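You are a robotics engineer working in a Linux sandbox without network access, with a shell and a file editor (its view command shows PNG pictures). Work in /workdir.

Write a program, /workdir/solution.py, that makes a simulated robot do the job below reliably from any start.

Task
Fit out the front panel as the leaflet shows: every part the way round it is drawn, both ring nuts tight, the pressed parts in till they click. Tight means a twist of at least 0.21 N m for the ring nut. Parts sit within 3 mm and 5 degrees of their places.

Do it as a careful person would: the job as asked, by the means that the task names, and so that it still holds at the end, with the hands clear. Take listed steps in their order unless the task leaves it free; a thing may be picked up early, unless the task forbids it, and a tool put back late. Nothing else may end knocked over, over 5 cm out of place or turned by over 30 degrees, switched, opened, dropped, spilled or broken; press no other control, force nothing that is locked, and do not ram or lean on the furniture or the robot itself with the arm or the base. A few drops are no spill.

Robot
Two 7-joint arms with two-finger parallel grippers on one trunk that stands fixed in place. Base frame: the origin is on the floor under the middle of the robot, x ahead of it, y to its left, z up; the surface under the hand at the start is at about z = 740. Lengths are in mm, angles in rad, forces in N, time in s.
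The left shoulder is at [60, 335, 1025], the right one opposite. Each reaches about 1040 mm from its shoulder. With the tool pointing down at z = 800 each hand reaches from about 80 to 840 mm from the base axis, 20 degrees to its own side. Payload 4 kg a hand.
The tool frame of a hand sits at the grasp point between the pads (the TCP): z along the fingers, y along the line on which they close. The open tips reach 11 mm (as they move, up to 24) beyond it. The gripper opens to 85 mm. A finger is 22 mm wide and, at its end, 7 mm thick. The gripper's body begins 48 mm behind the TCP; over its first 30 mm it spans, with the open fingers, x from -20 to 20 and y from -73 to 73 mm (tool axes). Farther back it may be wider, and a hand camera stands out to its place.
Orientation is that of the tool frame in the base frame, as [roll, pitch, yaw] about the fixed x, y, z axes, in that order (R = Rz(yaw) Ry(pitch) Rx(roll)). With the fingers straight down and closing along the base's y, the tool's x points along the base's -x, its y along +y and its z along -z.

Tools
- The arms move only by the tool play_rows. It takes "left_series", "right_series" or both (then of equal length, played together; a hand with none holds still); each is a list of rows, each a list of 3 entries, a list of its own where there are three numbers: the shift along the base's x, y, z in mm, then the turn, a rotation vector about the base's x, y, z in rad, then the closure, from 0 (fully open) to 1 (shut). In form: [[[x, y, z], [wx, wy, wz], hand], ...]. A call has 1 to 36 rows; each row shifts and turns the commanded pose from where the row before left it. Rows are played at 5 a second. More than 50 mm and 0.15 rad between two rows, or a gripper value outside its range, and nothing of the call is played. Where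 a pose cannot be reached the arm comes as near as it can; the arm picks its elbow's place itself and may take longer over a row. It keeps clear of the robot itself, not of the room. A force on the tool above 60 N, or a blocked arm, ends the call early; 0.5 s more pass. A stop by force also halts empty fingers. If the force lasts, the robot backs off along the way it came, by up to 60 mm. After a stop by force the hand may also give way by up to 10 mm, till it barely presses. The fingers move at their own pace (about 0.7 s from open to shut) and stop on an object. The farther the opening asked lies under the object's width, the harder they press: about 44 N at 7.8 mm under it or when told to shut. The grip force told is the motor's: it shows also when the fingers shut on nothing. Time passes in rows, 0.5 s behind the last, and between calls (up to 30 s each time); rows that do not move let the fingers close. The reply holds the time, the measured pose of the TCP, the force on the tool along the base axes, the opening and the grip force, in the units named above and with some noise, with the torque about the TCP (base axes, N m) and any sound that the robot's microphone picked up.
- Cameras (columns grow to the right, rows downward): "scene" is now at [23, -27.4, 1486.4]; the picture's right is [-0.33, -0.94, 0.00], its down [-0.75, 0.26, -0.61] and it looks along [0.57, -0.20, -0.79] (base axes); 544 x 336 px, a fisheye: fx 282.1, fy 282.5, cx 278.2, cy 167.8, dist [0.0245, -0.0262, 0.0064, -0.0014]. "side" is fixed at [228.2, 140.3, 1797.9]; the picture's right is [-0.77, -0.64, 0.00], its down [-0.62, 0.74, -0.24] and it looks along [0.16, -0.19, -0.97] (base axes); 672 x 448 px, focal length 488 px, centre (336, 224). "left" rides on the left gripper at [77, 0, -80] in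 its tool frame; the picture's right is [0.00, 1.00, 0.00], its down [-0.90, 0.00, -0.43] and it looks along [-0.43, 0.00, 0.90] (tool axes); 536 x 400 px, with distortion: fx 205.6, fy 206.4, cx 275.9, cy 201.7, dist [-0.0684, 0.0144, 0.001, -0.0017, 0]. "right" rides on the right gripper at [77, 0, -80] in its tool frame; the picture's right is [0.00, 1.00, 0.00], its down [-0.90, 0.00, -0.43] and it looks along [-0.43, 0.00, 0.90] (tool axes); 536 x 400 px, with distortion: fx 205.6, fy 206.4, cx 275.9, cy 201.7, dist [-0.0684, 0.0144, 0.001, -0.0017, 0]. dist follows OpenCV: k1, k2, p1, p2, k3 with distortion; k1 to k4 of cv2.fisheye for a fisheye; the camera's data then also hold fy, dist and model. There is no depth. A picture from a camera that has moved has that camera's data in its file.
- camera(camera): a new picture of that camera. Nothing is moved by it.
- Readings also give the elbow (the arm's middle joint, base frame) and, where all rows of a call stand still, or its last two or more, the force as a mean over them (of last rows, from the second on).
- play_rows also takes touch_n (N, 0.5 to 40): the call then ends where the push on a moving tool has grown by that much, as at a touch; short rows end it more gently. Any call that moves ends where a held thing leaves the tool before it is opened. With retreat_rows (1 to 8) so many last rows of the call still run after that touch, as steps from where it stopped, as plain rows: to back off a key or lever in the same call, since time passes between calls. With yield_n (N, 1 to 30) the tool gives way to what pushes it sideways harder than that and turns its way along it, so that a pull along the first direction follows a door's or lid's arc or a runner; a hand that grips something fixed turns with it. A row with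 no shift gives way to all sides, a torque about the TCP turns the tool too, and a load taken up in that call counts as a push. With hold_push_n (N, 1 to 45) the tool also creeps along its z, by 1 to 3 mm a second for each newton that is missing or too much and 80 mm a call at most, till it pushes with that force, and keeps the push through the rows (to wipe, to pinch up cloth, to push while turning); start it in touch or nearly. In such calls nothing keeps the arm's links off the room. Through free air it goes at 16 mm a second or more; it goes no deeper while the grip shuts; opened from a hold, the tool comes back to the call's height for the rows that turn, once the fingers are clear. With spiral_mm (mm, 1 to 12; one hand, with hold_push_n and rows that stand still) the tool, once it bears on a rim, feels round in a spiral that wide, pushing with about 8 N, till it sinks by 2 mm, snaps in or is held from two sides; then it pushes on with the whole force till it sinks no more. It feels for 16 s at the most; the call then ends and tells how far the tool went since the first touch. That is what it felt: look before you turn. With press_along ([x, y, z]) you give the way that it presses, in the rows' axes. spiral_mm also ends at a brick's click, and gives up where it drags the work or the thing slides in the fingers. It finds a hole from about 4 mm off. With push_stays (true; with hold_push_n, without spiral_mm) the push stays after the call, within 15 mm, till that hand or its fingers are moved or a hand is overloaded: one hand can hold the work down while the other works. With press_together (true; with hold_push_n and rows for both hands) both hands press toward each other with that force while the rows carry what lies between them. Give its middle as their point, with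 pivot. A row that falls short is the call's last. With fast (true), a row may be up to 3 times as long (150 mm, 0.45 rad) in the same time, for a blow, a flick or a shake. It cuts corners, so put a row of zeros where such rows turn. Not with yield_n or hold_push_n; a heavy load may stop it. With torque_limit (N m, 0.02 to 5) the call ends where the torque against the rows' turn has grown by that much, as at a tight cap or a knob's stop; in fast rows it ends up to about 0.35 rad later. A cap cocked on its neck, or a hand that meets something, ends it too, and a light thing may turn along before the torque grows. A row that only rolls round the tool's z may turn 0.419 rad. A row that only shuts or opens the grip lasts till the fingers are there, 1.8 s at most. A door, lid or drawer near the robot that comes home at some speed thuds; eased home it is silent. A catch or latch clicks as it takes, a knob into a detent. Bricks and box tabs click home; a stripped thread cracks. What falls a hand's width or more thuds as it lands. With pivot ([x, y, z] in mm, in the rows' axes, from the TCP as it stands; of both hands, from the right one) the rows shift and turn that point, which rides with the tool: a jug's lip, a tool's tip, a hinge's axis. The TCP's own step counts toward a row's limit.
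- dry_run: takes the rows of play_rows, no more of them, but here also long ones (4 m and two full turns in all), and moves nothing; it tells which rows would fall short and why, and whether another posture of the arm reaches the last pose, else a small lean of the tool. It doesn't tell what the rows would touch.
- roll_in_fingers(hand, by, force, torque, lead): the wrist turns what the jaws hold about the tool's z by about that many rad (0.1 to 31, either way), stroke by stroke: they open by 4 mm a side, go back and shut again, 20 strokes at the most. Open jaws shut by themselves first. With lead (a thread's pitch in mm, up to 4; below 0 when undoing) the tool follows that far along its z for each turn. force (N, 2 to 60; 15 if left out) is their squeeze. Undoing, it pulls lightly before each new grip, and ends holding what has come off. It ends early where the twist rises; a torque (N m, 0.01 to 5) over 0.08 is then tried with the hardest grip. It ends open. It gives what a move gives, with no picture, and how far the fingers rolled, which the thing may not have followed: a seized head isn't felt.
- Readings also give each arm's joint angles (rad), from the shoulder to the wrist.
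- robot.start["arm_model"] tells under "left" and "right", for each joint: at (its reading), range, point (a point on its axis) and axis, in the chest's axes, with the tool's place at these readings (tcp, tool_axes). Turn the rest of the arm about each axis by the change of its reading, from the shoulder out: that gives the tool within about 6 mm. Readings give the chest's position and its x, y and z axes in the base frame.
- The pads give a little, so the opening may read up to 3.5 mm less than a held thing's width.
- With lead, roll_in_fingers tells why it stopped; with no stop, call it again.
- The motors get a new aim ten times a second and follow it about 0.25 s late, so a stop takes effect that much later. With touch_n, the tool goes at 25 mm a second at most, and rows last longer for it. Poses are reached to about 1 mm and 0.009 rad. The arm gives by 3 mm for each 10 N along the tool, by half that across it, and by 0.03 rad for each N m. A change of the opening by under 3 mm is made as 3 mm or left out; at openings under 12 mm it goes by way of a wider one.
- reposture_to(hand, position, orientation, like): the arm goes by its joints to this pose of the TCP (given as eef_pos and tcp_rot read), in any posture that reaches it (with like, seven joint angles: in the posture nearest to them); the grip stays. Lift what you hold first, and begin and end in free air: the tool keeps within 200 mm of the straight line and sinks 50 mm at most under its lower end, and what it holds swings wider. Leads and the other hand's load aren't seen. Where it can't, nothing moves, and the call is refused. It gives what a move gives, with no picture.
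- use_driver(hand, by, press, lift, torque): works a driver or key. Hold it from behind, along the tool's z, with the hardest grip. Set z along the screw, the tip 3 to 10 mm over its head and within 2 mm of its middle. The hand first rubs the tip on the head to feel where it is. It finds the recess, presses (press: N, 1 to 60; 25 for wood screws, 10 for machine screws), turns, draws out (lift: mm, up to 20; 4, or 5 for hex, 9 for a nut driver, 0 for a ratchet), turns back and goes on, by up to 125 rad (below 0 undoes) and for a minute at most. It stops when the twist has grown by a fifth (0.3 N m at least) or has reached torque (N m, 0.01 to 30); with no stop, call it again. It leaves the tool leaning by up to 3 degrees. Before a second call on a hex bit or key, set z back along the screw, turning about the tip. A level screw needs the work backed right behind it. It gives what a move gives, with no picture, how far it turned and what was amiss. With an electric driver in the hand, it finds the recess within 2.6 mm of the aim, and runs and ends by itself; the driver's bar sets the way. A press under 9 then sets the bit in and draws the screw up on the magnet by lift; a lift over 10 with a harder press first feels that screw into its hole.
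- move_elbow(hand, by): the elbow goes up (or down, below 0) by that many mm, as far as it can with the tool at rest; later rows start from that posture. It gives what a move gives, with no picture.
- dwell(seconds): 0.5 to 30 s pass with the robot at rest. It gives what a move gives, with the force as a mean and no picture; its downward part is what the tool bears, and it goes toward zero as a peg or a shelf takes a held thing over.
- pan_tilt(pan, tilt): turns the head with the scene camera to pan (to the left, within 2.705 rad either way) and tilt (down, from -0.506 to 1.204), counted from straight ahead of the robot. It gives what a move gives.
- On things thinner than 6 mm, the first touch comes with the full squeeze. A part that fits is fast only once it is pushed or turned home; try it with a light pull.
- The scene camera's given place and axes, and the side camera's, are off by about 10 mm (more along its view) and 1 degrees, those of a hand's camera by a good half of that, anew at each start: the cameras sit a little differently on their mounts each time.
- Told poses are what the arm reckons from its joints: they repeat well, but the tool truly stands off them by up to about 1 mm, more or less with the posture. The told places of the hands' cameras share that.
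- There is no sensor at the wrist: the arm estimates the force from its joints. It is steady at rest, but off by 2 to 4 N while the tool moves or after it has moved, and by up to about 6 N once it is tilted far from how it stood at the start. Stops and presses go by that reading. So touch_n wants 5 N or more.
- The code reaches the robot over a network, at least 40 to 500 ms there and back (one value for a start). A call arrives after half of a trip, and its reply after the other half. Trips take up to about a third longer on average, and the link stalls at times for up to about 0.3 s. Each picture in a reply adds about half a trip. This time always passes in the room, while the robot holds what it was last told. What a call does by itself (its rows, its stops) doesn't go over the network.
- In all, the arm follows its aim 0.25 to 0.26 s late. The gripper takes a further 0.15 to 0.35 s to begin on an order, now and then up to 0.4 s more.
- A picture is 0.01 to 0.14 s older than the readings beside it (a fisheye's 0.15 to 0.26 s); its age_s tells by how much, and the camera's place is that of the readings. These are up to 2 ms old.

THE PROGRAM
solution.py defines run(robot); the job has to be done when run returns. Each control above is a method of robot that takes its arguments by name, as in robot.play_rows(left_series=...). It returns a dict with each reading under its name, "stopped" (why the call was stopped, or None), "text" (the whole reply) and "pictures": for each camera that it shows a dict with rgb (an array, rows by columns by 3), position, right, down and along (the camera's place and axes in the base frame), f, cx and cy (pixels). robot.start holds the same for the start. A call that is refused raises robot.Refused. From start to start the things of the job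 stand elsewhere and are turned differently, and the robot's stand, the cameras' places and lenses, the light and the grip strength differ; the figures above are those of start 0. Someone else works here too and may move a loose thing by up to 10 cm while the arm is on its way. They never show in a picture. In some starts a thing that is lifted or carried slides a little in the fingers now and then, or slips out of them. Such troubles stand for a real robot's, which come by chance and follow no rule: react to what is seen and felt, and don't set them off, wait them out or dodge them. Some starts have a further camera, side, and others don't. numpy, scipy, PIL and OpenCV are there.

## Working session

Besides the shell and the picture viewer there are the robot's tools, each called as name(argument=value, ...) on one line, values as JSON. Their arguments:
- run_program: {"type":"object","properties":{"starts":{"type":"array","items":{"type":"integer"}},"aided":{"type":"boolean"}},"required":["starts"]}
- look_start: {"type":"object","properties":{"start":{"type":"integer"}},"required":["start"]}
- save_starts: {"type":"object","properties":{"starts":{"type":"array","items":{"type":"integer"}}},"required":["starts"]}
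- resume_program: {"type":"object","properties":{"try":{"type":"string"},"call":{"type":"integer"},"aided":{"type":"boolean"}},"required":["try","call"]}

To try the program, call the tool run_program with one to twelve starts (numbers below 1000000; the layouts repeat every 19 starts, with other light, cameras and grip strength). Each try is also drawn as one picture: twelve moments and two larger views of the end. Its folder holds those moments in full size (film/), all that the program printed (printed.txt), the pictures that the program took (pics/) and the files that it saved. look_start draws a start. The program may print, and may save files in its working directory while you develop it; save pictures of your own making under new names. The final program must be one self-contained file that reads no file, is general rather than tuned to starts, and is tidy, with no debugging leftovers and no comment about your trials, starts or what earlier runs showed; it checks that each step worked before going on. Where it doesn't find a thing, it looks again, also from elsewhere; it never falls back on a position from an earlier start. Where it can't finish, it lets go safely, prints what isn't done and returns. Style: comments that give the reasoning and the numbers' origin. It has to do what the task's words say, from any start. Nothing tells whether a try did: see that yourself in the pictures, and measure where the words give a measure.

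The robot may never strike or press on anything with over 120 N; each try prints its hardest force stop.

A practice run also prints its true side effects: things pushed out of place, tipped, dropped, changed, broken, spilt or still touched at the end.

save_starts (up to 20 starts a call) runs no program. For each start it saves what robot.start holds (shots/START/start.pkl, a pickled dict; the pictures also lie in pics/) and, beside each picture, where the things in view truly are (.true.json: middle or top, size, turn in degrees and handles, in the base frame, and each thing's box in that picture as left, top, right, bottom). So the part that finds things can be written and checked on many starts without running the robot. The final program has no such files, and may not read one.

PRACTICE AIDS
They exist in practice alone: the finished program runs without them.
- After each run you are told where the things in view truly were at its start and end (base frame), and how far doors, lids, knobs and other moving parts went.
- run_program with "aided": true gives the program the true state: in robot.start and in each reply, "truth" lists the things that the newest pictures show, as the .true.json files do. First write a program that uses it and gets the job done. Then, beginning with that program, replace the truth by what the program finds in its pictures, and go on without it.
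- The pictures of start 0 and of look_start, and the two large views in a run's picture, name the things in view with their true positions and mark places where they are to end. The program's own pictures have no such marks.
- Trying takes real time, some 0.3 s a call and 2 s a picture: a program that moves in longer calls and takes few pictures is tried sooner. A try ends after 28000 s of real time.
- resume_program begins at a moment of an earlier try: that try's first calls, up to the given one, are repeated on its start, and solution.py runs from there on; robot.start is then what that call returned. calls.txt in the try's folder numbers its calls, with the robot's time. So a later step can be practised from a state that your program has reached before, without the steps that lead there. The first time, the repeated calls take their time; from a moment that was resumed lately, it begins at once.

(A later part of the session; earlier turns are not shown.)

```bash
cd /workdir; sed -n 420,520p src/h_job.py; cat src/f_arm.py
```

```text
    # ---- The steps ----

    def advance(self, part, seat, failed):
        """Makes the part's next move. With no room for the fingers, it takes away a loose
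        neighbour if those are what hinders, or else draws the part into the open."""
        arms = sorted(self.arms, key=lambda arm: arm is not self.busy)
        planner = Planner(arms, self.relief(part), seat, failed)
        move = planner.plan(part)
        if not move and Planner(arms, self.relief(*self.loose), seat, failed).plan(part):
            for other in sorted(self.loose, key=lambda other: length(other.middle - part.middle))[1:]:
                if not move and length(other.middle - part.middle) < 120:
                    move = Planner(arms, self.relief(other), seat, failed, part).cheapest(other, "shift", False)
        if not move:
            self.drag(part, *planner.way_to_drag(part))
            return
        failed.append((move.arm, move.part.frame @ move.grasp))
        self.pick(move)
        (self.insert if move.purpose == "fit" else self.set_down)(move)
        failed.pop()

    def do_step(self, kind, seat):
        """Looks, does what the part's state calls for, and looks again."""
        failed, presses, tight, last = [], 0, False, "it took too many moves"
        self.forget_clicks()
        for _ in range(18):
            try:
                part = self.find(kind, seat)
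                if part is None:
                    last = "it is nowhere to be seen"
                    break
                # The plate lies loose in its jig, so a part that is fast must never be pulled.
                # One that won't click under three presses is taken out and put in anew.
                fast = (tight or self.clicked()) and part.near(seat, 5)
                if not fast and (presses == 3 or not in_place(part, seat)):
                    presses, tight = 0, False
                    self.advance(part, seat, failed)
                # A nut that is cocked on its thread would get tight while it still stands high.
                elif kind is NUT and not (tight and part.frame[2, 3] < seat[2] + 1.5):
                    tight = self.tighten(part, seat)
                else:
                    if kind.press:
                        # Fingertips tend to turn a scale ring, so they are only the second resort.
                        presses += 1
                        self.press(part, seat, gripped=kind in (WHITE_SCALE, BLUE_SCALE) and presses == 1)
                    self.loose.remove(part)
                    self.fitted.append(Part(kind, pose(seat)))
                    return
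            except Trouble as trouble:
                last = trouble
                print(f"{kind.name}: {trouble}; looking again")
                self.recover(trouble)
        raise Trouble(f"{kind.name}: {last}")


def in_place(part, seat):
    """Whether it is in its hole or on its pin, upright and turned as drawn, well
    inside the task's 3 mm and 5 degrees; pressing takes it the rest of the way."""
    kind = part.kind
    highest = max(kind.entry - 3.5, 0) if kind.press else kind.proud + 2.5
    return (part.near(seat, 2.2) and part.frame[2, 3] < seat[2] + highest and part.tilt < 10 * DEG
            and (not kind.keyed or abs(heading(part.frame[:, 0])) < 2.4 * DEG))


def run(robot):
    job = Job(robot)
    try:
        job.find_bench()
        for arm in job.arms:
            job.park(arm)
        for arm in job.arms:
            job.calibrate(arm)
        for kind, seat in STEPS:
            job.do_step(kind, np.array(seat, float))
    except Trouble as trouble:
        print(f"Stopped: {trouble}")
    try:
        if job.busy:
            job.park(job.busy)
    except Trouble as trouble:
        print(f"The hand is clear of the work, but not parked: {trouble}")
    left = [kind.name for kind, _ in STEPS[len(job.fitted):]]
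    print("Not done: " + ", ".join(left) if left else "The panel is fitted out.")


# --------------------------------------------------------------------------
# An arm. Lengths and joint senses are from robot.start["arm_model"], less its
# small side offsets: good to 2 cm, which does for choosing postures.
# --------------------------------------------------------------------------
UPPER_ARM, FOREARM, HAND = 420.8, 314.3, 309.5
SHOULDER = np.array([60.0, 330.0, 0.0])
FLIP = np.diag([-1.0, -1.0, 1.0])
OPEN = 85.0
# Room left at each joint's ends for the straight moves that follow a posture.
# The forearm rolls by 2 rad at most: beyond that, the next posture would be
# nearer with the wrist bent the other way, and the hand would swing wide.
JOINT_ROOM = np.array([0.25, 0.15, 0.25, 0.04, 1.05, 0.1, 0.25])
# At a straight shoulder or wrist the neighbouring joints have no definite angles.
LEAST_BEND = 0.2
STOP_SPACING = np.array([0.7] * 6 + [1.3])


class Trouble(Exception):
    """A step went otherwise than planned: the job looks again and carries on from there."""


class Lost(Trouble):
    """The part is not in the fingers."""


class NoWay(Trouble):
    """The arm cannot get straight from its posture to the next."""


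def pointing_down(yaw):
    """Tool axes with the fingers down and the camera on the side given by yaw."""
    return turn(Z * yaw) @ np.diag([1.0, -1.0, -1.0])


def three_joints(matrices):
    """The z-y-z angles of each matrix, the middle one above zero."""
    return np.stack([np.arctan2(matrices[:, 1, 2], matrices[:, 0, 2]),
                     np.arccos(np.clip(matrices[:, 2, 2], -1, 1)),
                     np.arctan2(matrices[:, 2, 1], -matrices[:, 2, 0])], 1)


class Arm:
    def __init__(self, robot, side):
        self.robot, self.side = robot, side
        self.sign = 1 if side == "left" else -1
        self.senses = np.array([-self.sign, 1, self.sign, 1, self.sign, 1, self.sign])
        self.ranges = np.array(robot.start["arm_model"][side]["range"]).T
        self.shoulder = robot.start["chest position"] + SHOULDER * (1, self.sign, 1)
        # Each arm reckons its place a little differently, so each has its own
        # idea of the bench; `mount` is how its camera truly sits.
        self.bench = self.calibrated = self.mount = pose()
        self.clicked = False
        self.read(robot.start)
        self.closure = 1 - min(self.opening / OPEN, 1)

    def read(self, reply):
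        axes = Rotation.from_euler("xyz", reply[f"{self.side}_tcp_rot"]).as_matrix()
        self.told = pose(reply[f"{self.side}_eef_pos"], axes)
        self.joints = np.array(reply[f"{self.side}_joint angles"])
        self.opening = reply[f"{self.side}_grip_width"]
        self.force = np.array(reply[f"{self.side}_ft_force"])
        return self.listen(reply)

    def listen(self, reply):
        self.clicked |= any(word in str(reply.get("heard")) for word in ("snap", "click"))
        return reply

    @property
    def tool(self):
        return inverse(self.bench) @ self.told

    @property
    def home(self):
        """High in front of its own shoulder, where the other arm never comes."""
        return inverse(self.bench) @ pose(self.shoulder + (330, 40 * self.sign, 130), pointing_down(np.pi))

    def look(self):
        picture = self.listen(self.robot.camera(camera=self.side))["pictures"][self.side]
        return View(picture, inverse(self.bench) @ camera_pose(picture) @ self.mount,
                    [(gripper_shape(self.opening), self.tool)])

    def tools(self, joints):
        """The tool's pose for each row of joint angles."""
        angles = joints * self.senses
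        upper = Rotation.from_euler("ZYZ", angles[:, :3])
        fore = upper * Rotation.from_rotvec(angles[:, 3:4] * Y)
        hand = fore * Rotation.from_euler("ZYZ", angles[:, 4:])
        tools = np.tile(pose(), (len(joints), 1, 1))
        tools[:, :3, :3] = hand.as_matrix() @ FLIP
        tools[:, :3, 3] = (self.shoulder + upper.apply(Z * UPPER_ARM) + fore.apply(Z * FOREARM)
                           + hand.apply(Z * HAND))
        return inverse(self.bench) @ tools

    def postures(self, tool, lift=0):
        """Joint angles that hold the tool there and let it rise by `lift`, and how
        awkward each is. The elbow is tried all along its upper arc."""
        tool = self.bench @ tool
        wrist = tool[:3, 3] - HAND * tool[:3, 2]
        reach = wrist - self.shoulder
        nearest, farthest = (np.hypot(length(reach[:2]), height) for height in
                             (np.clip(0, reach[2], reach[2] + lift), abs(reach[2] + lift / 2) + lift / 2))
        if nearest < 255 or farthest > 725:
            return np.zeros((0, 7)), np.zeros(0)
        swing, line, span = np.arange(-80, 81, 10) * DEG, unit(reach), length(reach)
        top = unit(Z - line * line[2])
        around = np.outer(np.cos(swing), top) + np.outer(np.sin(swing), np.cross(top, line))
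        bend = np.arccos((UPPER_ARM ** 2 + span ** 2 - FOREARM ** 2) / (2 * UPPER_ARM * span))
        upper = line * np.cos(bend) + around * np.sin(bend)
        elbow = self.shoulder + upper * UPPER_ARM
        fore = unit(wrist - elbow)
        hinge = unit(np.cross(upper, fore))
        first, second = (np.stack([np.cross(hinge, link), hinge, link], 2) for link in (upper, fore))
        fold = np.full((len(swing), 1), angle_between(upper[0], fore[0]))
        arm = np.hstack([three_joints(first), fold])
        hand = three_joints(second.transpose(0, 2, 1) @ tool[:3, :3] @ FLIP)
        joints = self.senses * np.block([[arm, hand], [arm, wrapped(hand * (1, -1, 1) + (np.pi, 0, np.pi))]])
        room = np.minimum(joints - self.ranges[0], self.ranges[1] - joints) - JOINT_ROOM
        room[:, [1, 5]] = np.minimum(room[:, [1, 5]], abs(joints[:, [1, 5]]) - LEAST_BEND)
        # Elbow and forearm stay off the trunk and head, off the wall right of
        # the bench, and above the hand.
        trunk = np.min([np.linalg.norm((elbow + (wrist - elbow) * part)[:, :2], axis=1)
                        for part in (0, 0.5, 1)], 0)
        wall = apply(inverse(self.bench), elbow)[:, 1] - WALL
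        free = np.tile((trunk > 230) & (wall > 110) & (elbow[:, 2] > tool[2, 3] + 180), 2)
        # Awkward are a leaning elbow, a long reach, one across the trunk, and joints near their ends.
        cost = (np.tile(0.6 * (swing - 0.2 * self.sign) ** 2, 2) + max(farthest - 680, 0) / 50
                + max(-self.sign * tool[1, 3] - 180, 0) / 60 + 4 * (np.maximum(0.3 - room, 0) ** 2).sum(1))
        good = free & (room > 0).all(1) & (abs(joints[:, 0]) < 2.2)
        return joints[good], cost[good]

    def strain(self, tool, lift=70):
        return self.postures(tool, lift)[1].min(initial=np.inf)

    def play(self, rows, **options):
        """Plays rows of (shift, turn) in bench axes. Tells whether a touch ended them."""
        axes = self.bench[:3, :3]
        series = [[(axes @ shift).tolist(), (axes @ twist).tolist(), float(self.closure)]
                  for shift, twist in rows]
        return self.heed(self.robot.play_rows(**{f"{self.side}_series": series}, **options))

    def heed(self, reply):
        """Reads the reply to a move, and tells whether that ended early."""
        stopped = self.read(reply)["stopped"] or ""
        if "left the tool" in stopped and self.closure == 1:
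            raise Lost("the part left the fingers")
        if "passed its limit" in stopped or "blocked" in stopped:
            raise Trouble(stopped)
        return bool(stopped)

    def pause(self, rows=1, **options):
        return self.play([(0 * Z, 0 * Z)] * rows, **options)

    def slide(self, shift, twist=0 * Z, step=20, **options):
        """A straight move in rows of `step` mm and at most 0.1 rad."""
        count = int(np.clip(np.ceil(max(length(shift) / step, length(twist) / 0.1)), 1, 36))
        return self.play([(shift / count, twist / count)] * count, **options)

    def line(self, target, share=1.0, **options):
        return self.slide(share * (target - self.tool)[:3, 3],
                          share * turn_of(target @ inverse(self.tool)), **options)

    def off(self, target):
        """How far the tool is from a pose, in mm; a turn counts as at 40 mm from the TCP."""
        return max(length((target - self.tool)[:3, 3]),
                   40 * length(turn_of(target @ inverse(self.tool))))

    def feel(self, target, step=1.5):
        """Moves toward a pose till a touch, and tells of one. The estimate is off by up
        to 4 N in motion; at 1.5 mm a row, the late stop adds some 6 N to these 7."""
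        return self.line(target, step=step, touch_n=7)

    def grip(self, opening):
        self.closure = 1 - np.clip(opening / OPEN, 0, 1)
        self.pause()

    def swing(self, target, joints):
        """Goes by the joints to a pose, in the posture given."""
        goal = self.bench @ target
        try:
            self.heed(self.robot.reposture_to(
                hand=self.side, position=goal[:3, 3].tolist(), like=joints.tolist(),
                orientation=Rotation.from_matrix(goal[:3, :3]).as_euler("xyz").tolist()))
        except self.robot.Refused:
            # The stops lie so close that a straight line takes much the same way.
            self.line(target)
        if self.off(target) > 10:
            raise NoWay("a move fell short")

    def aloft(self, tool, level):
        """The pose lifted to a level, or as near to that as the arm reaches, and its postures."""
        for height in np.linspace(max(level - tool[2, 3], 0), 0, 4):
            joints = self.postures(raised(tool, height))[0]
            if len(joints):
                break
        return raised(tool, height), joints

    def stops(self, start, last, arch):
        """Postures from the present one to `last`, close enough for the arm to go plainly
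        from each to the next, and bent so that the TCP runs from `start` along an arch."""
        count = 5 * (int((abs(last - self.joints) / STOP_SPACING).max()) + 1 + (arch > 0))
        joints = np.linspace(self.joints, last, count + 1)
        places = np.linspace(start[:3, 3], self.tools(last[None])[0, :3, 3], count + 1)
        places[:, 2] += arch * np.sin(np.linspace(0, np.pi, count + 1))
        for _ in range(3):
            nudges = joints[:, None] + np.vstack([np.zeros(7), 0.01 * np.eye(7)])
            reached = self.tools(nudges.reshape(-1, 7))[:, :3, 3].reshape(-1, 8, 3)
            slopes = (reached[:, 1:] - reached[:, :1]) / 0.01
            # Damped, as the slopes vanish where the arm is stretched.
            pull = np.linalg.solve(slopes.transpose(0, 2, 1) @ slopes + 50 ** 2 * np.eye(3),
                                   (places - reached[:, 0])[..., None])
            joints = np.clip(joints + (slopes @ pull)[..., 0], *(self.ranges + [[0.03], [-0.03]]))
        # Every fifth will do, but none can be at a straight joint.
        bent, chosen = np.r_[np.flatnonzero(abs(joints[:, [1, 5]]).min(1) >= LEAST_BEND), count], [0]
        while chosen[-1] < count:
            ahead = bent[bent > chosen[-1]]
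            chosen.append(ahead[ahead <= max(chosen[-1] + 5, ahead[0])][-1])
        return joints[chosen]

    def route(self, goal, work, clear):
        """The shortest clear way to over `goal`: the pose to rise to first, and the stops."""
        options, costs = self.postures(work)
        costs = costs + 0.08 * abs(options - self.joints).sum(1)
        routes = []
        for index in np.argsort(costs)[:8]:
            for level, arch in ((0, 0), (60, 0), (80, 0), (100, 0), (100, 60), (130, 60), (160, 130), (250, 100)):
                start, ends = self.aloft(self.tool, level)[0], self.aloft(goal, level)[1]
                if not len(ends):
                    continue
                stops = self.stops(start, ends[abs(ends - options[index]).sum(1).argmin()], arch)
                path = self.tools(np.vstack([np.linspace(a, b, 8) for a, b in zip(stops, stops[1:])]))
                if clear(path):
                    way = np.linalg.norm(np.diff(path[:, :3, 3], axis=0), axis=1).sum()
                    routes.append((costs[index] + (way + 2 * level) / 600, start, stops[1:]))
                    break
        if not routes:
            raise NoWay("there is no clear way for the hand")
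        return min(routes, key=lambda route: route[0])[1:]

    def cross(self, goal, work, points, relief):
        """Up, over by the joints and down to `goal`, keeping `points` of the tool clear."""
        def clear(path):
            # Any spot may hold a part that has been moved there: they are up to 28 mm high.
            return all(min(relief.room(tool, points, 16), apply(tool, points)[:, 2].min() - 28) > 9
                       for tool in path)

        options, costs = self.postures(work)
        if not len(costs):
            raise Trouble("a pose is out of reach")
        changes = abs(options - self.joints)
        shift, twist = (goal - self.tool)[:3, 3], turn_of(goal @ inverse(self.tool))
        if not (length(twist) < 0.1 and length(shift) < 130
                and changes[(costs + 0.08 * changes.sum(1)).argmin()].max() < 0.7
                and clear(pose(shift * part) @ self.tool for part in np.linspace(0.1, 0.9, 9))):
            # As it rises the arm picks its own elbow, so the way is planned anew from there.
            for _ in range(3):
                start, stops = self.route(goal, work, clear)
                if self.off(start) < 3:
                    break
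                self.line(start)
            for tool, joints in zip(self.tools(stops), stops):
                self.swing(tool, joints)
        if self.off(goal) > 3:
            self.line(goal)
```

```bash
cd /workdir; cat src/g_plans.py src/e1_relief.py
```

```text
# --------------------------------------------------------------------------
# Planning one move of a part: which hand, which grip, and where to let go.
# A part that lies on its side is gripped aslant, so that a quarter turn about
# the closing line stands it up; one on its head takes two such turns.
# --------------------------------------------------------------------------
LEANS = np.array([0, 15, -15, 30, -30, 37, -37, 45, -45, 55, -55]) * DEG
STEEPEST = 58 * DEG  # beyond this the gripper's body meets the floor
TIP_ROOM = 1.2  # under the fingertips: the arm is true to about 1 mm
RELEASE_GAP = 2.5
# Places of the fingertips about the part's head: sideways and downward.
OFFSETS = np.mgrid[-12:12.1:1.5, -8:14:0.6].reshape(2, -1).T


class Hold:
    """A line on which the fingers close, and what the pads should cover, in the part's axes.

    An exact hold takes the head squarely, so that the part's pose in the hand is
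    known. A rough one takes it as it lies, to get it out of a tight spot.
    """

    def __init__(self, kind, line, exact):
        self.line, self.exact = line, exact
        if exact:
            self.width = 2 * (kind.half[0] if kind.round else abs(line[:2]) @ kind.half)
            self.contacts = np.array([Z * height + np.cross(line, Z) * side
                                      for height in np.linspace(*kind.head, 21)[1::2]
                                      for side in ((0,) if kind.round else (-5, 0, 5))])
            self.centre, self.cost = self.contacts.mean(0), 0
        else:
            points, along = kind.shape.points, kind.shape.points @ line
            ends = [points[abs(along - end) < 1] for end in (along.min(), along.max())]
            self.width, self.contacts = np.ptp(along), np.vstack(ends)
            self.centre = (ends[0].mean(0) + ends[1].mean(0)) / 2
            # Taken askew, the part twists as the fingers shut.
            self.cost = 1.5 + 3 * abs(line[2]) * length(line[:2])


def holds(part, rough):
    kind, up = part.kind, part.frame[2, :3]
    around = [turn(Z * step * 15 * DEG) @ X for step in range(24)]
    lines = [turn(Z * heading(up)) @ line for line in around] if kind.round else around[::6]
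    found = [Hold(kind, line, True) for line in lines if abs(line @ up) < 0.47]
    if rough:
        level = turn(Z * heading(part.frame[:, 2]))
        found += [Hold(kind, level @ line @ part.frame[:3, :3], False) for line in around]
    return [hold for hold in found if hold.width < OPEN - 12]


class Move:
    """`grasp` is the tool's pose in the part's frame. The part is let go `drop` over `goal`."""

    def __init__(self, part, purpose, arm, hold, opening, grasp, goal, drop, cost):
        self.part, self.purpose, self.arm, self.hold = part, purpose, arm, hold
        self.opening, self.grasp, self.goal, self.drop, self.cost = opening, grasp, goal, drop, cost

    def gripped(self):
        """The pads give by up to 3.5 mm; a roughly held part twists to any width."""
        opening = self.arm.opening
        return -5 < opening - self.hold.width < 2.5 if self.hold.exact else opening > 4


class Planner:
    def __init__(self, arms, relief, seat, failed, shunned=None):
        """The first arm is the one at hand. `relief` lacks the part itself. `failed` lists
        (arm, tool pose) of grips that went wrong. Nothing is put near the part `shunned`."""
        self.arms, self.relief, self.seat, self.failed, self.shunned = arms, relief, seat, failed, shunned
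        self.strains, self.prospects = {}, {}

    def plan(self, part, look_ahead=True):
        """The move that gets the part farthest, or None."""
        purpose = "lay" if part.tilt > 125 * DEG else "stand" if part.kind.keyed and part.tilt > 7 * DEG else "fit"
        move = self.cheapest(part, purpose, look_ahead and purpose == "lay")
        # Where the grips are all awkward, or have failed, it is first taken to a better spot.
        if look_ahead and (not move or move.cost > 4.5):
            move = self.cheapest(part, "shift", True) or move
        return move

    def strain(self, arm, tool):
        key = arm, tuple(np.round(tool[:3] * (8, 8, 8, 0.1)).ravel())
        if key not in self.strains:
            self.strains[key] = arm.strain(tool)
        return self.strains[key]

    def free_spots(self, part):
        """Three spots of bare board with room all round, near the part."""
        room = cv2.distanceTransform(np.uint8(self.relief.heights == 0), cv2.DIST_L2, 5)
        spots = grid(-30 * X, (110, 280), 10).reshape(-1, 3)
        room = room[cell_of(spots)] - part.kind.shape.radius
        scores = np.minimum(room, 40) - 0.04 * np.linalg.norm(spots - part.middle, axis=1)
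        scores[room < 12] = -np.inf
        if self.shunned:
            scores[np.linalg.norm(spots - self.shunned.middle, axis=1) < 130] = -np.inf
        chosen = []
        while len(chosen) < 3 and scores.max() > -np.inf:
            chosen.append(spots[scores.argmax()])
            scores[np.linalg.norm(spots - chosen[-1], axis=1) < 90] = -np.inf
        return chosen

    def goals(self, part, purpose, hold, spots):
        """Poses to bring the part to, each with a cost."""
        kind = part.kind
        if purpose == "fit":
            return [(pose(self.seat, turn(Z * yaw * DEG)), 0)
                    for yaw in range(0, 1 if kind.keyed else 360, 15)]
        ups = {"stand": [Z], "lay": [np.cross(hold.line, Z), np.cross(Z, hold.line)],
               "shift": [part.frame[2, :3]]}[purpose]
        attitudes = [Part(kind, kind.resting(up, 0, 0 * Z)).settled()[:3, :3] for up in ups]
        goals = []
        for axes, (rank, spot), yaw in itertools.product(attitudes, enumerate(spots), range(0, 360, 30)):
            goal, cost = kind.lying(turn(Z * yaw * DEG) @ axes, spot), 0.25 * rank
            if abs(goal[2, 2]) < 0.5:
                # Laid on its side, it has to be within easy reach from beyond its head.
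                ahead = heading(-goal[:, 2])
                tool = pose(spot + Z * 20, turn(Z * ahead) @ turn(-Y * 55 * DEG) @ pointing_down(0))
                cost += min(3, *(self.strain(arm, tool) for arm in self.arms))
            goals.append((goal, cost))
        return goals

    def cheapest(self, part, purpose, look_ahead):
        """Tries the grips and goals in the order of what they cost at the least."""
        up, spots = part.frame[2, :3], [] if purpose == "fit" else self.free_spots(part)
        choices = []
        for hold in holds(part, rough=purpose == "shift"):
            goals = self.goals(part, purpose, hold, spots) if purpose == "lay" or not choices else goals
            down = unit(hold.line * (hold.line @ up) - up)
            for lean in LEANS[:5 if purpose == "shift" else None]:
                along = turn(hold.line * lean) @ down
                tips = pose(hold.centre, np.array([np.cross(hold.line, along), hold.line, along]).T)
                start = part.frame @ tips
                for rank, arm in enumerate(self.arms):
                    cost = (hold.cost + 2 * abs(hold.line @ up) + 0.8 * lean ** 2 + 0.4 * rank
                            + self.strain(arm, start @ pose(-Z * 20))
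                            + sum(2 * (side is arm and tool[:3, :3].ravel() @ start[:3, :3].ravel() > 2.85)
                                  for side, tool in self.failed))
                    for goal, extra in goals if cost < np.inf else []:
                        end = goal @ tips
                        slant = np.arccos(np.clip(-end[2, 2], -1, 1))
                        if slant < STEEPEST:
                            turned = 3 - end[:3, :3].ravel() @ start[:3, :3].ravel()
                            choices.append((cost + extra + 1.1 * slant ** 2 + 0.06 * turned,
                                            arm, hold, tips, down, goal))
        best, picks = None, {}
        for cost, arm, hold, tips, down, goal in sorted(choices, key=lambda choice: choice[0]):
            if best and cost >= best.cost:
                break
            if id(tips) not in picks:
                picks[id(tips)] = self.ways_to_pick(part, hold, tips, down)
            if not picks[id(tips)]:
                continue
            cost += self.strain(arm, goal @ tips @ pose(-Z * 20))
            for opening, grasp, shifts, costs in picks[id(tips)]:
                if best and cost + costs.min() >= best.cost or cost == np.inf:
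                    continue
                move = self.way_to_leave(Move(part, purpose, arm, hold, opening, grasp, goal, 0, cost),
                                         shifts, costs)
                if move and (not best or move.cost < best.cost) and (not look_ahead or self.leads_on(move)):
                    best = move
        return best

    def ways_to_pick(self, part, hold, tips, down):
        """For a wide and a narrow opening: the shifts of this grip with which the
        pads cover enough of the part and the fingers are clear, and their costs."""
        shifts = OFFSETS @ np.array([np.cross(hold.line, down), down])
        x, _, z = np.moveaxis(apply(inverse(tips), hold.contacts - shifts[:, None]), -1, 0)
        cover = np.clip((np.minimum(11 - abs(x), -z) - 0.5) / 2, 0, 1).mean(1)
        costs = 3 * np.maximum(0.65 - cover, 0) + 0.02 * abs(x.mean(1))
        enough = cover > (0.33 if hold.exact else 0.6)
        shifts, costs = shifts[enough], costs[enough]
        grasp, ways = tips @ pose(-Z * tip_reach(hold.width)), []
        for gap, extra in ((5, 0), (RELEASE_GAP, 0.7)):
            opening = round(hold.width + 2 * gap)
            fingers = hand_points(round(hold.width), opening)[0]
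            room = np.min([self.relief.room(part.frame @ pose(-down * back) @ grasp, fingers, 2,
                                            shifts @ part.frame[:3, :3].T)
                           for back in ((0,) if down @ part.frame[2, :3] < -0.99 else (0, 8, 16))], 0)
            clear = room > TIP_ROOM
            if clear.any():
                ways.append((opening, grasp, shifts[clear],
                             (costs + extra + 0.15 * np.maximum(2.4 - room, 0))[clear]))
        return ways

    def way_to_leave(self, move, shifts, costs):
        """Completes the move with the best of these shifts that also leaves room at its goal."""
        kind, width = move.part.kind, round(move.hold.width)
        leaving = hand_points(width, width + 2 * RELEASE_GAP)
        room = self.relief.room(move.goal @ move.grasp, leaving[0], 2, shifts @ move.goal[:3, :3].T)
        drops = np.maximum(TIP_ROOM - room, 0)
        # A plain part finds its way from 5.5 mm inside its hole. A keyed one is
        # taken all the way, and no loose part falls more than 6 mm.
        most = 6 if move.purpose != "fit" else 0.5 if kind.keyed else kind.entry - 5.5
        costs = np.where(drops <= most, costs + 0.1 * drops + 0.1 * np.maximum(2.4 - room, 0) * (drops == 0), np.inf)
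        index = costs.argmin()
        move.grasp, move.drop = pose(shifts[index]) @ move.grasp, drops[index]
        move.cost += costs[index]
        for frame, (fingers, body) in ((move.part.frame, hand_points(width, move.opening)),
                                       (raised(move.goal, move.drop), leaving)):
            tool = frame @ move.grasp
            if (move.cost == np.inf or self.relief.room(tool, body, 3) < 2
                    or apply(tool, body)[:, 1].min() < WALL + 40 or move.arm.strain(tool) == np.inf):
                return None
            move.cost += 0.3 * (self.relief.room(tool, fingers, 4) < 0.5) + (self.relief.room(tool, body, 7) < 4)
        return move

    def leads_on(self, move):
        key = move.goal.round(1).tobytes()
        if key not in self.prospects:
            onward = Planner(self.arms, self.relief, self.seat, [])
            after = onward.plan(Part(move.part.kind, move.goal), look_ahead=False)
            self.prospects[key] = after and after.cost < 4
        return self.prospects[key]

    def way_to_drag(self, part):
        """For a part that no grip reaches, as under the plate's edge: an arm, the pose that
        has its shut fingertips on the part, and a stroke that draws that into the open."""
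        shape, eye = part.kind.shape, part.middle + Z * 500
        drawing = Drawing(eye, unit(grid(part.middle, shape.radius, 2) - eye), [(shape, part.frame)])
        top = (eye + drawing.rays * drawing.depth[:, None])[drawing.depth < FAR]
        level = np.uint8(abs(self.relief.heights - apply(part.frame, shape.points)[:, 2].min()) < 4)
        room = cv2.distanceTransform(level, cv2.DIST_L2, 5) - cv2.distanceTransform(1 - level, cv2.DIST_L2, 5)
        shares, strokes = np.linspace(0, 1, 6), []
        for angle in range(0, 360, 15):
            stroke = 30 * turn(Z * angle * DEG) @ X
            rooms = [room[cell_of(top + share * stroke)].min() for share in shares]
            if min(rooms) > rooms[0] - 1.5 and rooms[-1] > rooms[0] + 4:
                strokes.append((rooms[-1], stroke))
        points, touches = np.vstack(hand_points(0)), []
        for yaw, spot in itertools.product(range(0, 360, 15), grid(part.middle, 18, 2).reshape(-1, 3)):
            axes = pointing_down(yaw * DEG)
            # The shut tips cover 22 by 15 mm, less a margin.
            heights = top[(abs((top - spot) @ axes[:, :2]) < (9.5, 6)).all(1), 2]
            if len(heights) > 2:
                tool = pose((*spot[:2], heights.max() + tip_reach(0)), axes)
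                if self.relief.room(tool, points, 2) > 3:
                    touches.append((len(heights), tool))
        for _, stroke in sorted(strokes, key=lambda entry: -entry[0]):
            for _, tool in sorted(touches, key=lambda entry: -entry[0]):
                if self.relief.room(tool, points, 2, np.outer(shares, stroke)).min() > 3:
                    arm = min(self.arms, key=lambda arm: self.strain(arm, tool))
                    if max(self.strain(arm, tool), self.strain(arm, pose(stroke) @ tool)) < np.inf:
                        return arm, tool, stroke
        raise Trouble("no grip reaches it")


# --------------------------------------------------------------------------
# Room for the hand: a map of how high things stand, in cells of 1 mm.
# --------------------------------------------------------------------------
MAP_LOW, MAP_SIZE = np.array([-450, -800]), np.array([1100, 1600])


def cell_of(points):
    return tuple(np.rint(points[:, :2] - MAP_LOW).astype(int).T)


class Relief:
    def __init__(self, things, under=None):
        self.grown = {}
        if under:
            self.heights = under.heights.copy()
        else:
            x, y = np.ogrid[:MAP_SIZE[0], :MAP_SIZE[1]]
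            x, y = x + MAP_LOW[0], y + MAP_LOW[1]
            leaflet = np.clip((x - LEAFLET_FOOT) * np.tan(LEAFLET_LEAN), 0, 270)
            self.heights = np.where((x > LEAFLET_FOOT) & (abs(y) <= LEAFLET_HALF), leaflet, TABLE)
            # Beyond the table's far and side edges stand walls and other furniture.
            self.heights = np.where((x > 440) | (y < WALL), 1500, self.heights)
            self.heights = np.where(y > 600, 300, self.heights).astype(np.float32)
        for shape, frame in things:
            for solid in shape.solids:
                points = apply(frame, solid.points)
                outline = cv2.convexHull(np.rint(points[:, 1::-1] - MAP_LOW[::-1]).astype(np.int32))
                column, row, width, height = cv2.boundingRect(outline)
                top = np.full((height, width), TABLE, np.float32)
                cv2.fillConvexPoly(top, outline - (column, row), points[:, 2].max())
                cells = self.heights[row:row + height, column:column + width]
                np.maximum(cells, top, out=cells)

    def under(self, points, within=0):
        """The greatest height within so many mm of each point."""
        if within not in self.grown:
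            size = (2 * within + 1,) * 2
            form = cv2.MORPH_ELLIPSE if within < 4 else cv2.MORPH_RECT
            self.grown[within] = cv2.dilate(self.heights, cv2.getStructuringElement(form, size))
        cells = (np.asarray(points)[..., :2] - (MAP_LOW - 0.5)).astype(int)
        return self.grown[within].take(cells[..., 0] * MAP_SIZE[1] + cells[..., 1], mode="clip")

    def room(self, frame, points, within, shifts=0 * Z):
        """How far points of a frame could sink before they met something; one
        value for each of the shifts."""
        points = apply(frame, points) + shifts[..., None, :]
        return (points[..., 2] - self.under(points, within)).min(-1)


BARE = Relief(FIXED[1:])


def face_points(blocks, spacing):
    """Points on those faces of the hand's blocks that can face down."""
    points = []
    for block in blocks:
        low, high = block.points.min(0), block.points.max(0)
        lines = [np.linspace(a, b, int(np.ceil((b - a) / spacing)) + 1) for a, b in zip(low, high)]
        grid = np.stack(np.meshgrid(*lines), -1).reshape(-1, 3)
        points.append(grid[(grid[:, 0] == low[0]) | (grid[:, 0] == high[0]) | (grid[:, 2] == high[2])])
    return np.vstack(points)


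@functools.lru_cache(maxsize=None)
def hand_points(*openings):
    """Points of the fingers at these openings, and coarser ones of the rest of the hand."""
    solids = [gripper_shape(opening).solids for opening in openings]
    return (np.vstack([face_points(blocks[:4], 3.7) for blocks in solids]),
            face_points(solids[-1][4:], 11))
```

```bash
cd /workdir; cat src/d_views.py src/e2_finding.py
```

```text
# --------------------------------------------------------------------------
# Pictures, and placing the cameras by the plate.
# --------------------------------------------------------------------------
FIXED = fixed_things()
GROUND = [PAINT[name] for name in ("board", "table", "plate")]


def camera_pose(picture):
    axes = np.array([picture["right"], picture["down"], picture["along"]]).T
    return pose(picture["position"], Rotation.from_matrix(axes).as_matrix())


def tones(rgb):
    """Log brightness, red over green and yellow over blue. Black is grainy and
    white may be burnt out, so both ends are cut off."""
    r, g, b = np.moveaxis(np.log(np.clip(rgb, 35, 240) + 20), -1, 0)
    return np.stack([(r + g + b) / 3, r - g, (r + g) / 2 - b], -1)


def mismatch(seen, drawn, hollow=False):
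    """0 where tones agree, 1 where they don't. Shadows darken more than light
    brightens, and a hollow may be as dark as it likes."""
    light, red, yellow = np.moveaxis(seen - drawn, -1, 0)
    light = np.maximum(light - 0.12, 0) / 0.2 + np.maximum(-light - 0.25, 0) / 0.35 * (1 - hollow)
    # Sheen pales strong colours.
    leeway = 0.17 + 0.27 * np.hypot(drawn[..., 1], drawn[..., 2])
    return 1 - np.exp(-light ** 2 - (red ** 2 + yellow ** 2) / leeway ** 2)


class View:
    """A picture, its camera's pose in the bench frame, and the hand that shows in it."""

    def __init__(self, picture, frame, hand=()):
        self.picture, self.frame, self.hand = picture, frame, list(hand)
        self.rgb = picture["rgb"].astype(np.float32)
        self.focal = np.array([picture["f"], picture.get("fy", picture["f"])])
        self.centre = np.array([picture["cx"], picture["cy"]])
        self.dist = np.array(picture.get("dist", np.zeros(5)), float)

    @property
    def eye(self):
        return self.frame[:3, 3]

    def pixels(self, points):
        local = apply(inverse(self.frame), points)
        x, y = np.moveaxis(local[..., :2] / np.maximum(local[..., 2:], 1e-3), -1, 0)
        square = x * x + y * y + 1e-12
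        if self.picture.get("model") == "fisheye":
            angle = np.arctan(np.sqrt(square))
            gain = angle * np.polyval([*self.dist[::-1], 1], angle ** 2) / np.sqrt(square)
            flat = x * gain, y * gain
        else:
            k1, k2, p1, p2, k3 = self.dist
            gain = np.polyval([k3, k2, k1, 1], square)
            flat = (x * gain + 2 * p1 * x * y + p2 * (square + 2 * x * x),
                    y * gain + 2 * p2 * x * y + p1 * (square + 2 * y * y))
        return np.clip(np.stack(flat, -1) * self.focal + self.centre, -99, 9999)

    def within(self, pixels, border=2):
        return ((pixels >= border) & (pixels < np.array(self.rgb.shape[1::-1]) - border)).all(-1)

    def draw(self, points, things):
        return Drawing(self.eye, unit(points - self.eye), things + self.hand)

    def balance(self, things):
        """Takes out exposure, cast and broad shade, so that the bench has its drawn colours."""
        height, width = self.rgb.shape[:2]
        small = cv2.resize(self.rgb, (width // 4, height // 4), interpolation=cv2.INTER_AREA)
        grid = np.mgrid[:height // 4, :width // 4][::-1].reshape(2, -1).T * 4 + 1.5
        matrix = np.vstack([np.c_[np.diag(self.focal), self.centre], Z])
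        flat = cv2.undistortPoints(grid[:, None], matrix, self.dist)[:, 0]
        rays = unit(np.c_[flat, np.ones(len(flat))]) @ self.frame[:3, :3].T
        drawing = Drawing(self.eye, rays.reshape(small.shape), things + self.hand)
        ground = (np.isin(drawing.paint, GROUND) & (drawing.up > 0.9)).reshape(small.shape[:2])
        if ground.sum() < 50:
            return
        ratio = np.log(small + 1) - np.log(drawing.colours() + 1)
        gain = overall = np.median(ratio[ground], axis=0)
        for _ in range(2):
            weight = ground * (1 - mismatch(tones(small / np.exp(gain)), tones(drawing.colours())))
            weight = np.repeat(weight[..., None], 3, 2)
            gain = (blurred(ratio * weight, 6) + 0.01 * overall) / (blurred(weight, 6) + 0.01)
        self.rgb = self.rgb / cv2.resize(np.exp(gain).astype(np.float32), (width, height))


def grid(centre, half, step, axes=(X, Y)):
    """Points `step` apart, out to `half` either way along two axes."""
    rows, columns = np.broadcast_to(np.ceil(np.divide(half, step)).astype(int), 2)
    cells = np.moveaxis(np.mgrid[-rows:rows + 1, -columns:columns + 1], 0, -1)
    return centre + cells * step @ np.array(axes)


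class Patch:
    """What a view shows at a grid of points, and what is known to be there."""

    def __init__(self, view, points, things):
        pixels = view.pixels(points).astype(np.float32)
        self.seen = cv2.remap(view.rgb, pixels, None, cv2.INTER_CUBIC)
        self.inside = view.within(pixels)
        self.behind = view.draw(points, things)

    def strangeness(self):
        return mismatch(tones(self.seen), tones(self.behind.colours()), self.behind.painted("shade"))


def match_bench(view, reach, yaws=(0,)):
    """Slides the drawn bench over a view. Gives the agreement, and where the
    plate's middle seems to be and how it is turned."""
    half, step = np.array([130, 90]) + reach * np.array([0.5, 1.5]), reach / 40

    def features(rgb, known):
        values = tones(rgb) * np.float32([0.25, 1, 1])
        return blurred((values - np.median(values[known], axis=0)) * known[..., None], 1.5)

    points, found = grid(Z * PLATE, half + reach, step), []
    wide = Patch(view, points, [])
    seen = features(wide.seen, wide.inside & (wide.behind.depth.reshape(wide.inside.shape) == FAR))
    for yaw in yaws:
        drawing = Drawing(view.eye, unit(grid(Z * PLATE, half, step) - view.eye),
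                          [(shape, spun(Z * yaw) @ frame) for shape, frame in FIXED])
        drawn = features(drawing.colours(), drawing.known())
        scores = cv2.matchTemplate(seen, drawn, cv2.TM_CCOEFF_NORMED)
        best = np.add(np.unravel_index(scores.argmax(), scores.shape), np.array(drawing.size) // 2)
        found.append((scores.max(), points[tuple(best)], yaw))
    return max(found, key=lambda entry: entry[0])


def plate_edges():
    """Points 3 mm apart on the plate's edges, and the way off the plate at each."""
    points, normals = [], []
    for sign, (x, y, *half) in ((1, (0, 0, 110, 70)), (-1, LOUVRE_WINDOW),
                                (-1, METER_WINDOW), (-1, SWITCH_WINDOW)):
        for (a, across), (b, along) in itertools.permutations(zip(half, (X, Y))):
            for side, offset in itertools.product((1, -1), np.arange(3 - b, b - 2, 3)):
                points.append((x, y, PLATE) + across * side * a + along * offset)
                normals.append(across * side * sign)
    return np.array(points), np.array(normals)


def find_edges(view, things, reach):
    """The plate's edge points that a view shows: each with the pixel at which
    the edge is seen, at most `reach` pixels off, and its normal there."""
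    points, normals = plate_edges()
    clear = view.within(view.pixels(points), reach + 4)
    for offset in (-4, -1, 2.5, 5):
        painted = view.draw(points + normals * offset, things).painted
        clear &= painted("plate") if offset < 0 else painted("board") | painted("shade")
    points, normals = points[clear], normals[clear]
    pixels = view.pixels(points)
    along = unit(view.pixels(points + np.cross(normals, Z)) - pixels)
    across = along[:, ::-1] * (1, -1)
    across *= np.sign((across * (view.pixels(points + normals) - pixels)).sum(1))[:, None]
    # The plate is bluer than the board, lit or shaded.
    grey = view.rgb @ np.float32([-0.3, 0, 1])
    steps = np.arange(-reach - 2, reach + 2.1, 0.25)
    lines = pixels[:, None] + across[:, None] * steps[:, None]
    profile = sum(map_coordinates(grey, (lines + along[:, None] * side).T[::-1], order=1).T
                  for side in (-1.5, -0.5, 0.5, 1.5))
    fall = -gaussian_filter1d(profile, 3, axis=1, order=1)
    rows, peak = np.arange(len(points)), fall[:, 8:-8].argmax(1) + 8
    before, at, after = (fall[rows, peak + shift] for shift in (-1, 0, 1))
    offset = steps[peak] + 0.125 * (before - after) / (before - 2 * at + after - 1e-9)
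    good = (at > 0.015 * profile[rows, peak - 8]) & (abs(offset) < reach)
    return points[good], (pixels + across * offset[:, None])[good], across[good]


def fit_to_plate(views, things, place, start, spread, reaches):
    """Finds the values, near zero by `spread`, for which place(values) puts the
    cameras so that the plate's edges are where the views show them. Also gives
    the number of edge points that then agree to a pixel."""
    values = start
    for reach in reaches:
        place(values)
        edges = [find_edges(view, things, reach) for view in views]

        def errors(trial):
            place(trial)
            off = np.concatenate([((view.pixels(points) - pixels) * across).sum(1)
                                  for view, (points, pixels, across) in zip(views, edges)])
            return np.r_[off / (1 + (off * 4 / reach) ** 2) ** 0.25, trial / spread]

        result = least_squares(errors, values, x_scale=spread, max_nfev=15)
        values = result.x
    place(values)
    return values, int((abs(result.fun[:-len(values)]) < 0.7).sum())


# --------------------------------------------------------------------------
# Finding the parts.
# --------------------------------------------------------------------------
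# How far a fit may take a part from its first guess: three shifts, three turns.
RESTING = np.array([6, 6, 0.3, 0.004, 0.004, 0.5])
RAISED = np.array([6, 6, 6, 0.004, 0.004, 0.5])
LEANING = np.array([6, 6, 6, 0.4, 0.4, 0.5])
HELD = np.array([1.5, 0.4, 0.7, 0.015, 0.02, 0.04])  # in the tool's axes
# For the quick search each paint has two shades: of sides and of tops.
SHADES = tones(np.stack([0.8 * SIDES + 0.2 * TOPS, 0.1 * SIDES + 0.9 * TOPS], 1).reshape(-1, 3))


class Part:
    def __init__(self, kind, frame):
        self.kind, self.frame, self.belief = kind, frame, 0

    @property
    def middle(self):
        return apply(self.frame, self.kind.shape.middle)

    @property
    def tilt(self):
        return angle_between(self.frame[:3, 2], Z)

    def near(self, place, within):
        """Whether its foot is within so many mm of a place, as seen from above."""
        return length((self.frame[:3, 3] - place)[:2]) < within

    def settled(self):
        """The nearest pose in which it rests flat on the floor under it."""
        kind, up = self.kind, self.frame[2, :3]
        about = turn(Z * heading(up) * kind.round)
        rest = max((about @ rest for rest in kind.rests), key=lambda rest: rest @ up)
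        axes = self.frame[:3, :3] @ turn(unit(np.cross(rest, up) + 1e-12) * angle_between(rest, up))
        return kind.lying(axes, np.r_[self.middle[:2], floor_at(self.middle)])


class Study:
    """Views of the space round one part, for comparing poses of it with them."""

    def __init__(self, part, views, things, fine):
        self.shape, self.patches = part.kind.shape, []
        for view in views:
            along = unit(part.middle - view.eye)
            across = unit(np.cross(view.frame[:3, 1], along))
            pixel = length(part.middle - view.eye) / view.focal[0]
            step = max(pixel / 2.5, self.shape.radius / 50) * (1 if fine else 2.2)
            axes = np.array([across, np.cross(along, across)])
            points = grid(part.middle, self.shape.radius + 5, step, axes)
            # Staggered by the golden ratio, so that no straight edge jumps a whole row at once.
            stagger = (np.arange(len(points))[:, None] * 0.618 % 1 - 0.5) * step
            points += stagger * axes[0] + (stagger * axes[1])[:, None]
            patch = Patch(view, points, things)
            # The drawing gets the lens's blur of some 0.7 pixels on top of the smoothing.
            smooth = 1.2 if fine else 1.6
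            patch.step, patch.along, patch.blur = step, along, np.hypot(smooth, 0.7 * pixel / step)
            patch.smooth = blurred(patch.seen, smooth)
            self.patches.append(patch)

    def adapt(self, patch, frame):
        """Weighs the pixels near the part, and lets each paint take its colour from them."""
        drawing = patch.behind.including(self.shape, frame)
        own = (drawing.depth < patch.behind.depth).reshape(drawing.size).astype(np.float32)
        usable = blurred((patch.inside & drawing.known()).astype(np.float32), patch.blur)
        patch.weight = np.minimum(8 * blurred(own, 2 / patch.step), 1) * np.clip(10 * usable - 9, 0, 1)
        used = np.unique(drawing.paint)
        shares = np.array([blurred(((drawing.paint == paint) * side).reshape(drawing.size), patch.blur)
                           for side in (drawing.up, 1 - drawing.up) for paint in used])
        shares = shares.reshape(len(shares), -1)
        usual = np.vstack([TOPS[used], SIDES[used]])
        weighted = shares * patch.weight.ravel()
        change = np.linalg.solve(weighted @ shares.T + np.eye(len(usual)) * 2 / patch.step ** 2,
                                 weighted @ (patch.smooth.reshape(-1, 3) - shares.T @ usual))
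        patch.paints = np.array([TOPS, SIDES])
        patch.paints[:, used] = (usual + change).reshape(2, -1, 3)

    def errors(self, patch, frame):
        """Picture less drawing, without the slow changes that soft shadows make."""
        drawn = blurred(patch.behind.including(self.shape, frame).colours(*patch.paints), patch.blur)
        error = (patch.smooth - drawn) * patch.weight[..., None]
        return (error - blurred(error, 3 * patch.blur) * patch.weight[..., None]).ravel()

    def fit(self, frame, spread, axes=np.eye(3), rounds=8):
        """Gauss-Newton steps. `spread` is along and about `axes`."""
        first, middle, total = frame, apply(frame, self.shape.middle), np.zeros(6)
        both = np.kron(np.eye(2), axes)
        prior = both @ np.diag(1.0 / spread ** 2) @ both.T
        for _ in range(rounds):
            stiffness, pull = prior.copy(), -prior @ total
            for patch in self.patches:
                self.adapt(patch, frame)
                errors = self.errors(patch, frame)
                nudges = np.repeat([0.6, 1.2 / self.shape.radius], 3) * patch.step
                slopes = np.array([self.errors(patch, nudged(frame, step, middle + total[:3]))
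                                   - self.errors(patch, nudged(frame, -step, middle + total[:3]))
                                   for step in np.diag(nudges)]) / (2 * nudges[:, None])
                weighted = slopes * patch.step ** 2 / (300 + errors ** 2)
                # However clear a view, its camera is only good to 0.3 mm, and
                # the part's size in it tells little of its distance.
                doubt = np.diag([0.3 ** 2] * 3 + [0.015 ** 2] * 3)
                doubt[:3, :3] += 6 ** 2 * np.outer(patch.along, patch.along)
                soften = np.linalg.inv(np.eye(6) + weighted @ slopes.T @ doubt)
                stiffness += soften @ weighted @ slopes.T
                pull -= soften @ weighted @ errors
            step = np.linalg.solve(stiffness, pull) * 1.2
            total += step
            frame = nudged(first, total, middle)
            if length(step[:3]) + length(step[3:]) * self.shape.radius < 0.15 * self.patches[0].step:
                break
        return frame

    def misfit(self, frame):
        total = 0
        for patch in self.patches:
            self.adapt(patch, frame)
            total += np.log1p(self.errors(patch, frame) ** 2 / 300).sum() * patch.step ** 2
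        return total

    def outline(self, frame):
        """The share of the edges near this pose that the part accounts for. A
        shadow may be as dark as a black part, but it has no edge."""
        misfit = self.misfit(frame)
        bare = sum(np.log1p(self.errors(patch, raised(frame, -1000)) ** 2 / 300).sum() * patch.step ** 2
                   for patch in self.patches)
        return (bare - misfit) / max(bare, 20)

    def evidence(self, frame):
        """The area that this pose explains better than the bench without the part
        does, in square mm per view, and that as a share of the area it covers."""
        gained = covered = 0
        for patch in self.patches:
            drawing = patch.behind.including(self.shape, frame)
            own = (drawing.depth < patch.behind.depth).reshape(drawing.size) & patch.inside
            own &= patch.behind.known() & drawing.known()
            before, after = (mismatch(tones(patch.smooth), tones(blurred(each.colours(), patch.blur)),
                                      each.painted("shade")) for each in (patch.behind, drawing))
            gain = before - after
            gained += gain[own].sum() * patch.step ** 2
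            covered += own.sum() * patch.step ** 2
        return gained / len(self.patches), gained / max(covered, 20)

    def belief(self, frame):
        """About 0.4 to 0.9 for a part that is there, under 0.15 for one that isn't."""
        return self.evidence(frame)[1] * max(0.3 + self.outline(frame), 0)


def best_views(views, spot, things, count=3):
    """The views that show the space over a spot most freely and from nearest."""
    points = grid(spot + Z * 6, 14, 7).reshape(-1, 3)
    scores = []
    for view in views:
        drawing, reach = view.draw(points, things), np.linalg.norm(points - view.eye, axis=1)
        free = view.within(view.pixels(points)) & drawing.known() & (drawing.depth > reach - 25)
        scores.append(free.mean() ** 2 * (view.eye[2] - spot[2]) / reach.mean() ** 2)
    return [views[index] for index in np.argsort(scores)[::-1][:count]
            if scores[index] > 0.3 * max(scores)]


def search(views, spot, things):
    """Slides every kind, in each way that it can lie, over the floor round a
    spot. Gives (area explained, part, spread) for the best of each way."""
    found, scenes = [], {}
    for kind in KINDS:
        step = 1.2 if kind.shape.radius < 35 else 3.0
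        if step not in scenes:
            scenes[step] = []
            for view in views:
                patch = Patch(view, grid(spot + Z * 8, 50 * step, step), things)
                behind, seen = patch.behind, tones(patch.seen)
                strange, free = patch.strangeness(), patch.inside & behind.known()
                # Where something known stands, a part may be before it or behind it.
                least = np.where(np.isin(behind.paint, GROUND), -1, -0.2).reshape(behind.size)
                gains = [strange - mismatch(seen, shade, index // 2 == PAINT["shade"])
                         for index, shade in enumerate(SHADES)]
                gains = np.float32(np.maximum(gains, least) * free)
                scenes[step].append((behind, gains))
        size, reach = int(1.4 * kind.shape.radius / step), 13
        # Boxes may also stand aslant, caught on an edge.
        aslant = [] if kind.round else [unit(Z + 0.45 * side) for side in (X, -X, Y, -Y)]
        for way, up in enumerate(kind.rests + aslant):
            best = 0, None
            for yaw in np.arange(1 if kind.round and abs(up[2]) == 1 else 18) * 20 * DEG:
                frame, score = kind.resting(up, yaw, spot), 0
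                for behind, gains in scenes[step]:
                    middle = behind.size[0] // 2
                    inner, outer = (slice(middle - n, middle + n + 1) for n in (size, size + reach))
                    rays = behind.rays.reshape(*behind.size, 3)[inner, inner]
                    drawing = Drawing(behind.eye, rays, [(kind.shape, frame)])
                    shades = (2 * drawing.paint + (drawing.up > 0.6)).reshape(drawing.size)
                    for shade in np.unique(shades[shades > 1]):
                        score += cv2.matchTemplate(gains[shade][outer, outer],
                                                   np.float32(shades == shade), cv2.TM_CCORR)
                area = np.max(score) * step ** 2 / len(views)
                if area > best[0]:
                    shift = (np.array(np.unravel_index(score.argmax(), score.shape)) - reach) * step
                    best = area, Part(kind, pose((*shift, 0)) @ frame)
            found.append((*best, RESTING if way < len(kind.rests) else LEANING))
    return found


def examine(views, spot, things, missing):
    """The part that best explains what is seen at a spot, if any does. One of
    a kind that isn't `missing` needs stronger evidence."""
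    views = best_views(views, spot, things)
    floors = np.unique(floor_at(grid(spot, 8, 8))) if views else []
    guesses = []
    for floor in floors:
        for area, part, spread in search(views, np.r_[spot[:2], floor], things):
            if area > 30:
                # A free pose always fits a little better, so it has to win by a tenth.
                favour = (1 if part.kind in missing else 0.75) * (1 if spread is RESTING else 0.9)
                guesses.append((area * favour, favour, part, spread))
    guesses.sort(key=lambda guess: -guess[0])
    best, found = 0, None
    for score, favour, part, spread in guesses[:6]:
        if score > 0.7 * guesses[0][0]:
            study = Study(part, views, things, fine=False)
            part.frame = study.fit(part.frame, spread, rounds=6)
            (area, share), outline = study.evidence(part.frame), study.outline(part.frame)
            part.belief = favour * share * (0.3 + outline)
            score = favour * area * (0.3 + outline)
            if area > 40 and part.belief > (0.18 if part.kind in missing else 0.3) and score > best:
                best, found = score, part
    return found


def find_parts(views, centre, half, things, missing):
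    """Examines each place in a region that doesn't look like the things known."""
    points = grid(centre * (1, 1, 0), half, 2.0)
    points[..., 2] = floor_at(points) + 5
    patches = [Patch(view, points, things) for view in views]
    # Steep views from near count most.
    trusts = [patch.inside * (np.maximum(view.eye[2] - points[..., 2], 0) ** 2
                              / ((points - view.eye) ** 2).sum(-1) ** 1.5) ** 2
              for view, patch in zip(views, patches)]

    def strange_cells():
        total = weight = 0
        for patch, trust in zip(patches, trusts):
            paint = patch.behind.paint.reshape(trust.shape).astype(np.uint8)
            plain = (paint > 0) & (cv2.morphologyEx(paint, cv2.MORPH_GRADIENT, None) == 0)
            weight = weight + trust * plain
            total = total + trust * plain * patch.strangeness()
        return blurred(total / (weight + 2e-7), 1.5)

    parts, strange = [], strange_cells()
    unexamined = np.ones(strange.shape, bool)
    for _ in range(45):
        strange = strange * unexamined
        if strange.max() < 0.45:
            break
        # Deep inside a blob lies the middle of its largest part.
        blobs = (strange > 0.4).astype(np.uint8)
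        depth = blurred(cv2.distanceTransform(blobs, cv2.DIST_L2, 3), 1.5) * blobs
        spot = points[np.unravel_index(depth.argmax(), depth.shape)] - Z * 5
        part = examine(views, spot, things + [(part.kind.shape, part.frame) for part in parts],
                       missing - Counter(part.kind for part in parts))
        unexamined &= np.linalg.norm((points - spot)[..., :2], axis=2) > (9 if part else 14)
        if part:
            parts.append(part)
            local, shape = apply(inverse(part.frame), points), part.kind.shape
            unexamined &= ~((local > shape.low - 4) & (local < shape.high + 4)).all(-1)
            for patch in patches:
                patch.behind.add(shape, part.frame)
            strange = strange_cells()
    return parts


def best_turn(study, kind, frame):
    """Of the poses with this outline, the one whose markings fit best."""
    frames = [frame]
    if kind.keyed and kind.round:
        # The ticks of a scale are 4 degrees wide.
        frames.append(frame @ pose(Z * kind.shape.high[2], turn(X * np.pi)))
        upright = max(frames, key=lambda each: each[2, 2])
        frames += [upright @ spun(Z * angle * DEG) for angle in np.arange(4.5, 360, 4.5)]
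    elif kind.keyed:
        frames.append(frame @ spun(Z * np.pi))
    return min(frames, key=study.misfit)


def refine(part, views, things):
    """Settles a part's pose by the fine detail of near views. A pose with more
    freedom always fits a little better, so it is only taken if it fits clearly so."""
    study = Study(part, views, things, fine=True)
    free = study.fit(part.frame, LEANING, rounds=4)
    free = study.fit(best_turn(study, part.kind, free), LEANING)
    flat = Part(part.kind, free).settled()
    height = (apply(free, study.shape.middle) - apply(flat, study.shape.middle))[2]
    choices = [(1.1, study.fit(raised(flat, height), RAISED))]
    if abs(height) < 4:
        choices.append((1.0, study.fit(flat, RESTING)))
    if angle_between(free[2, :3], flat[2, :3]) > 7 * DEG:
        choices.append((1.25, free))
    part.frame = min(choices, key=lambda choice: choice[0] * study.misfit(choice[1]))[1]
    part.belief = study.belief(part.frame)
```

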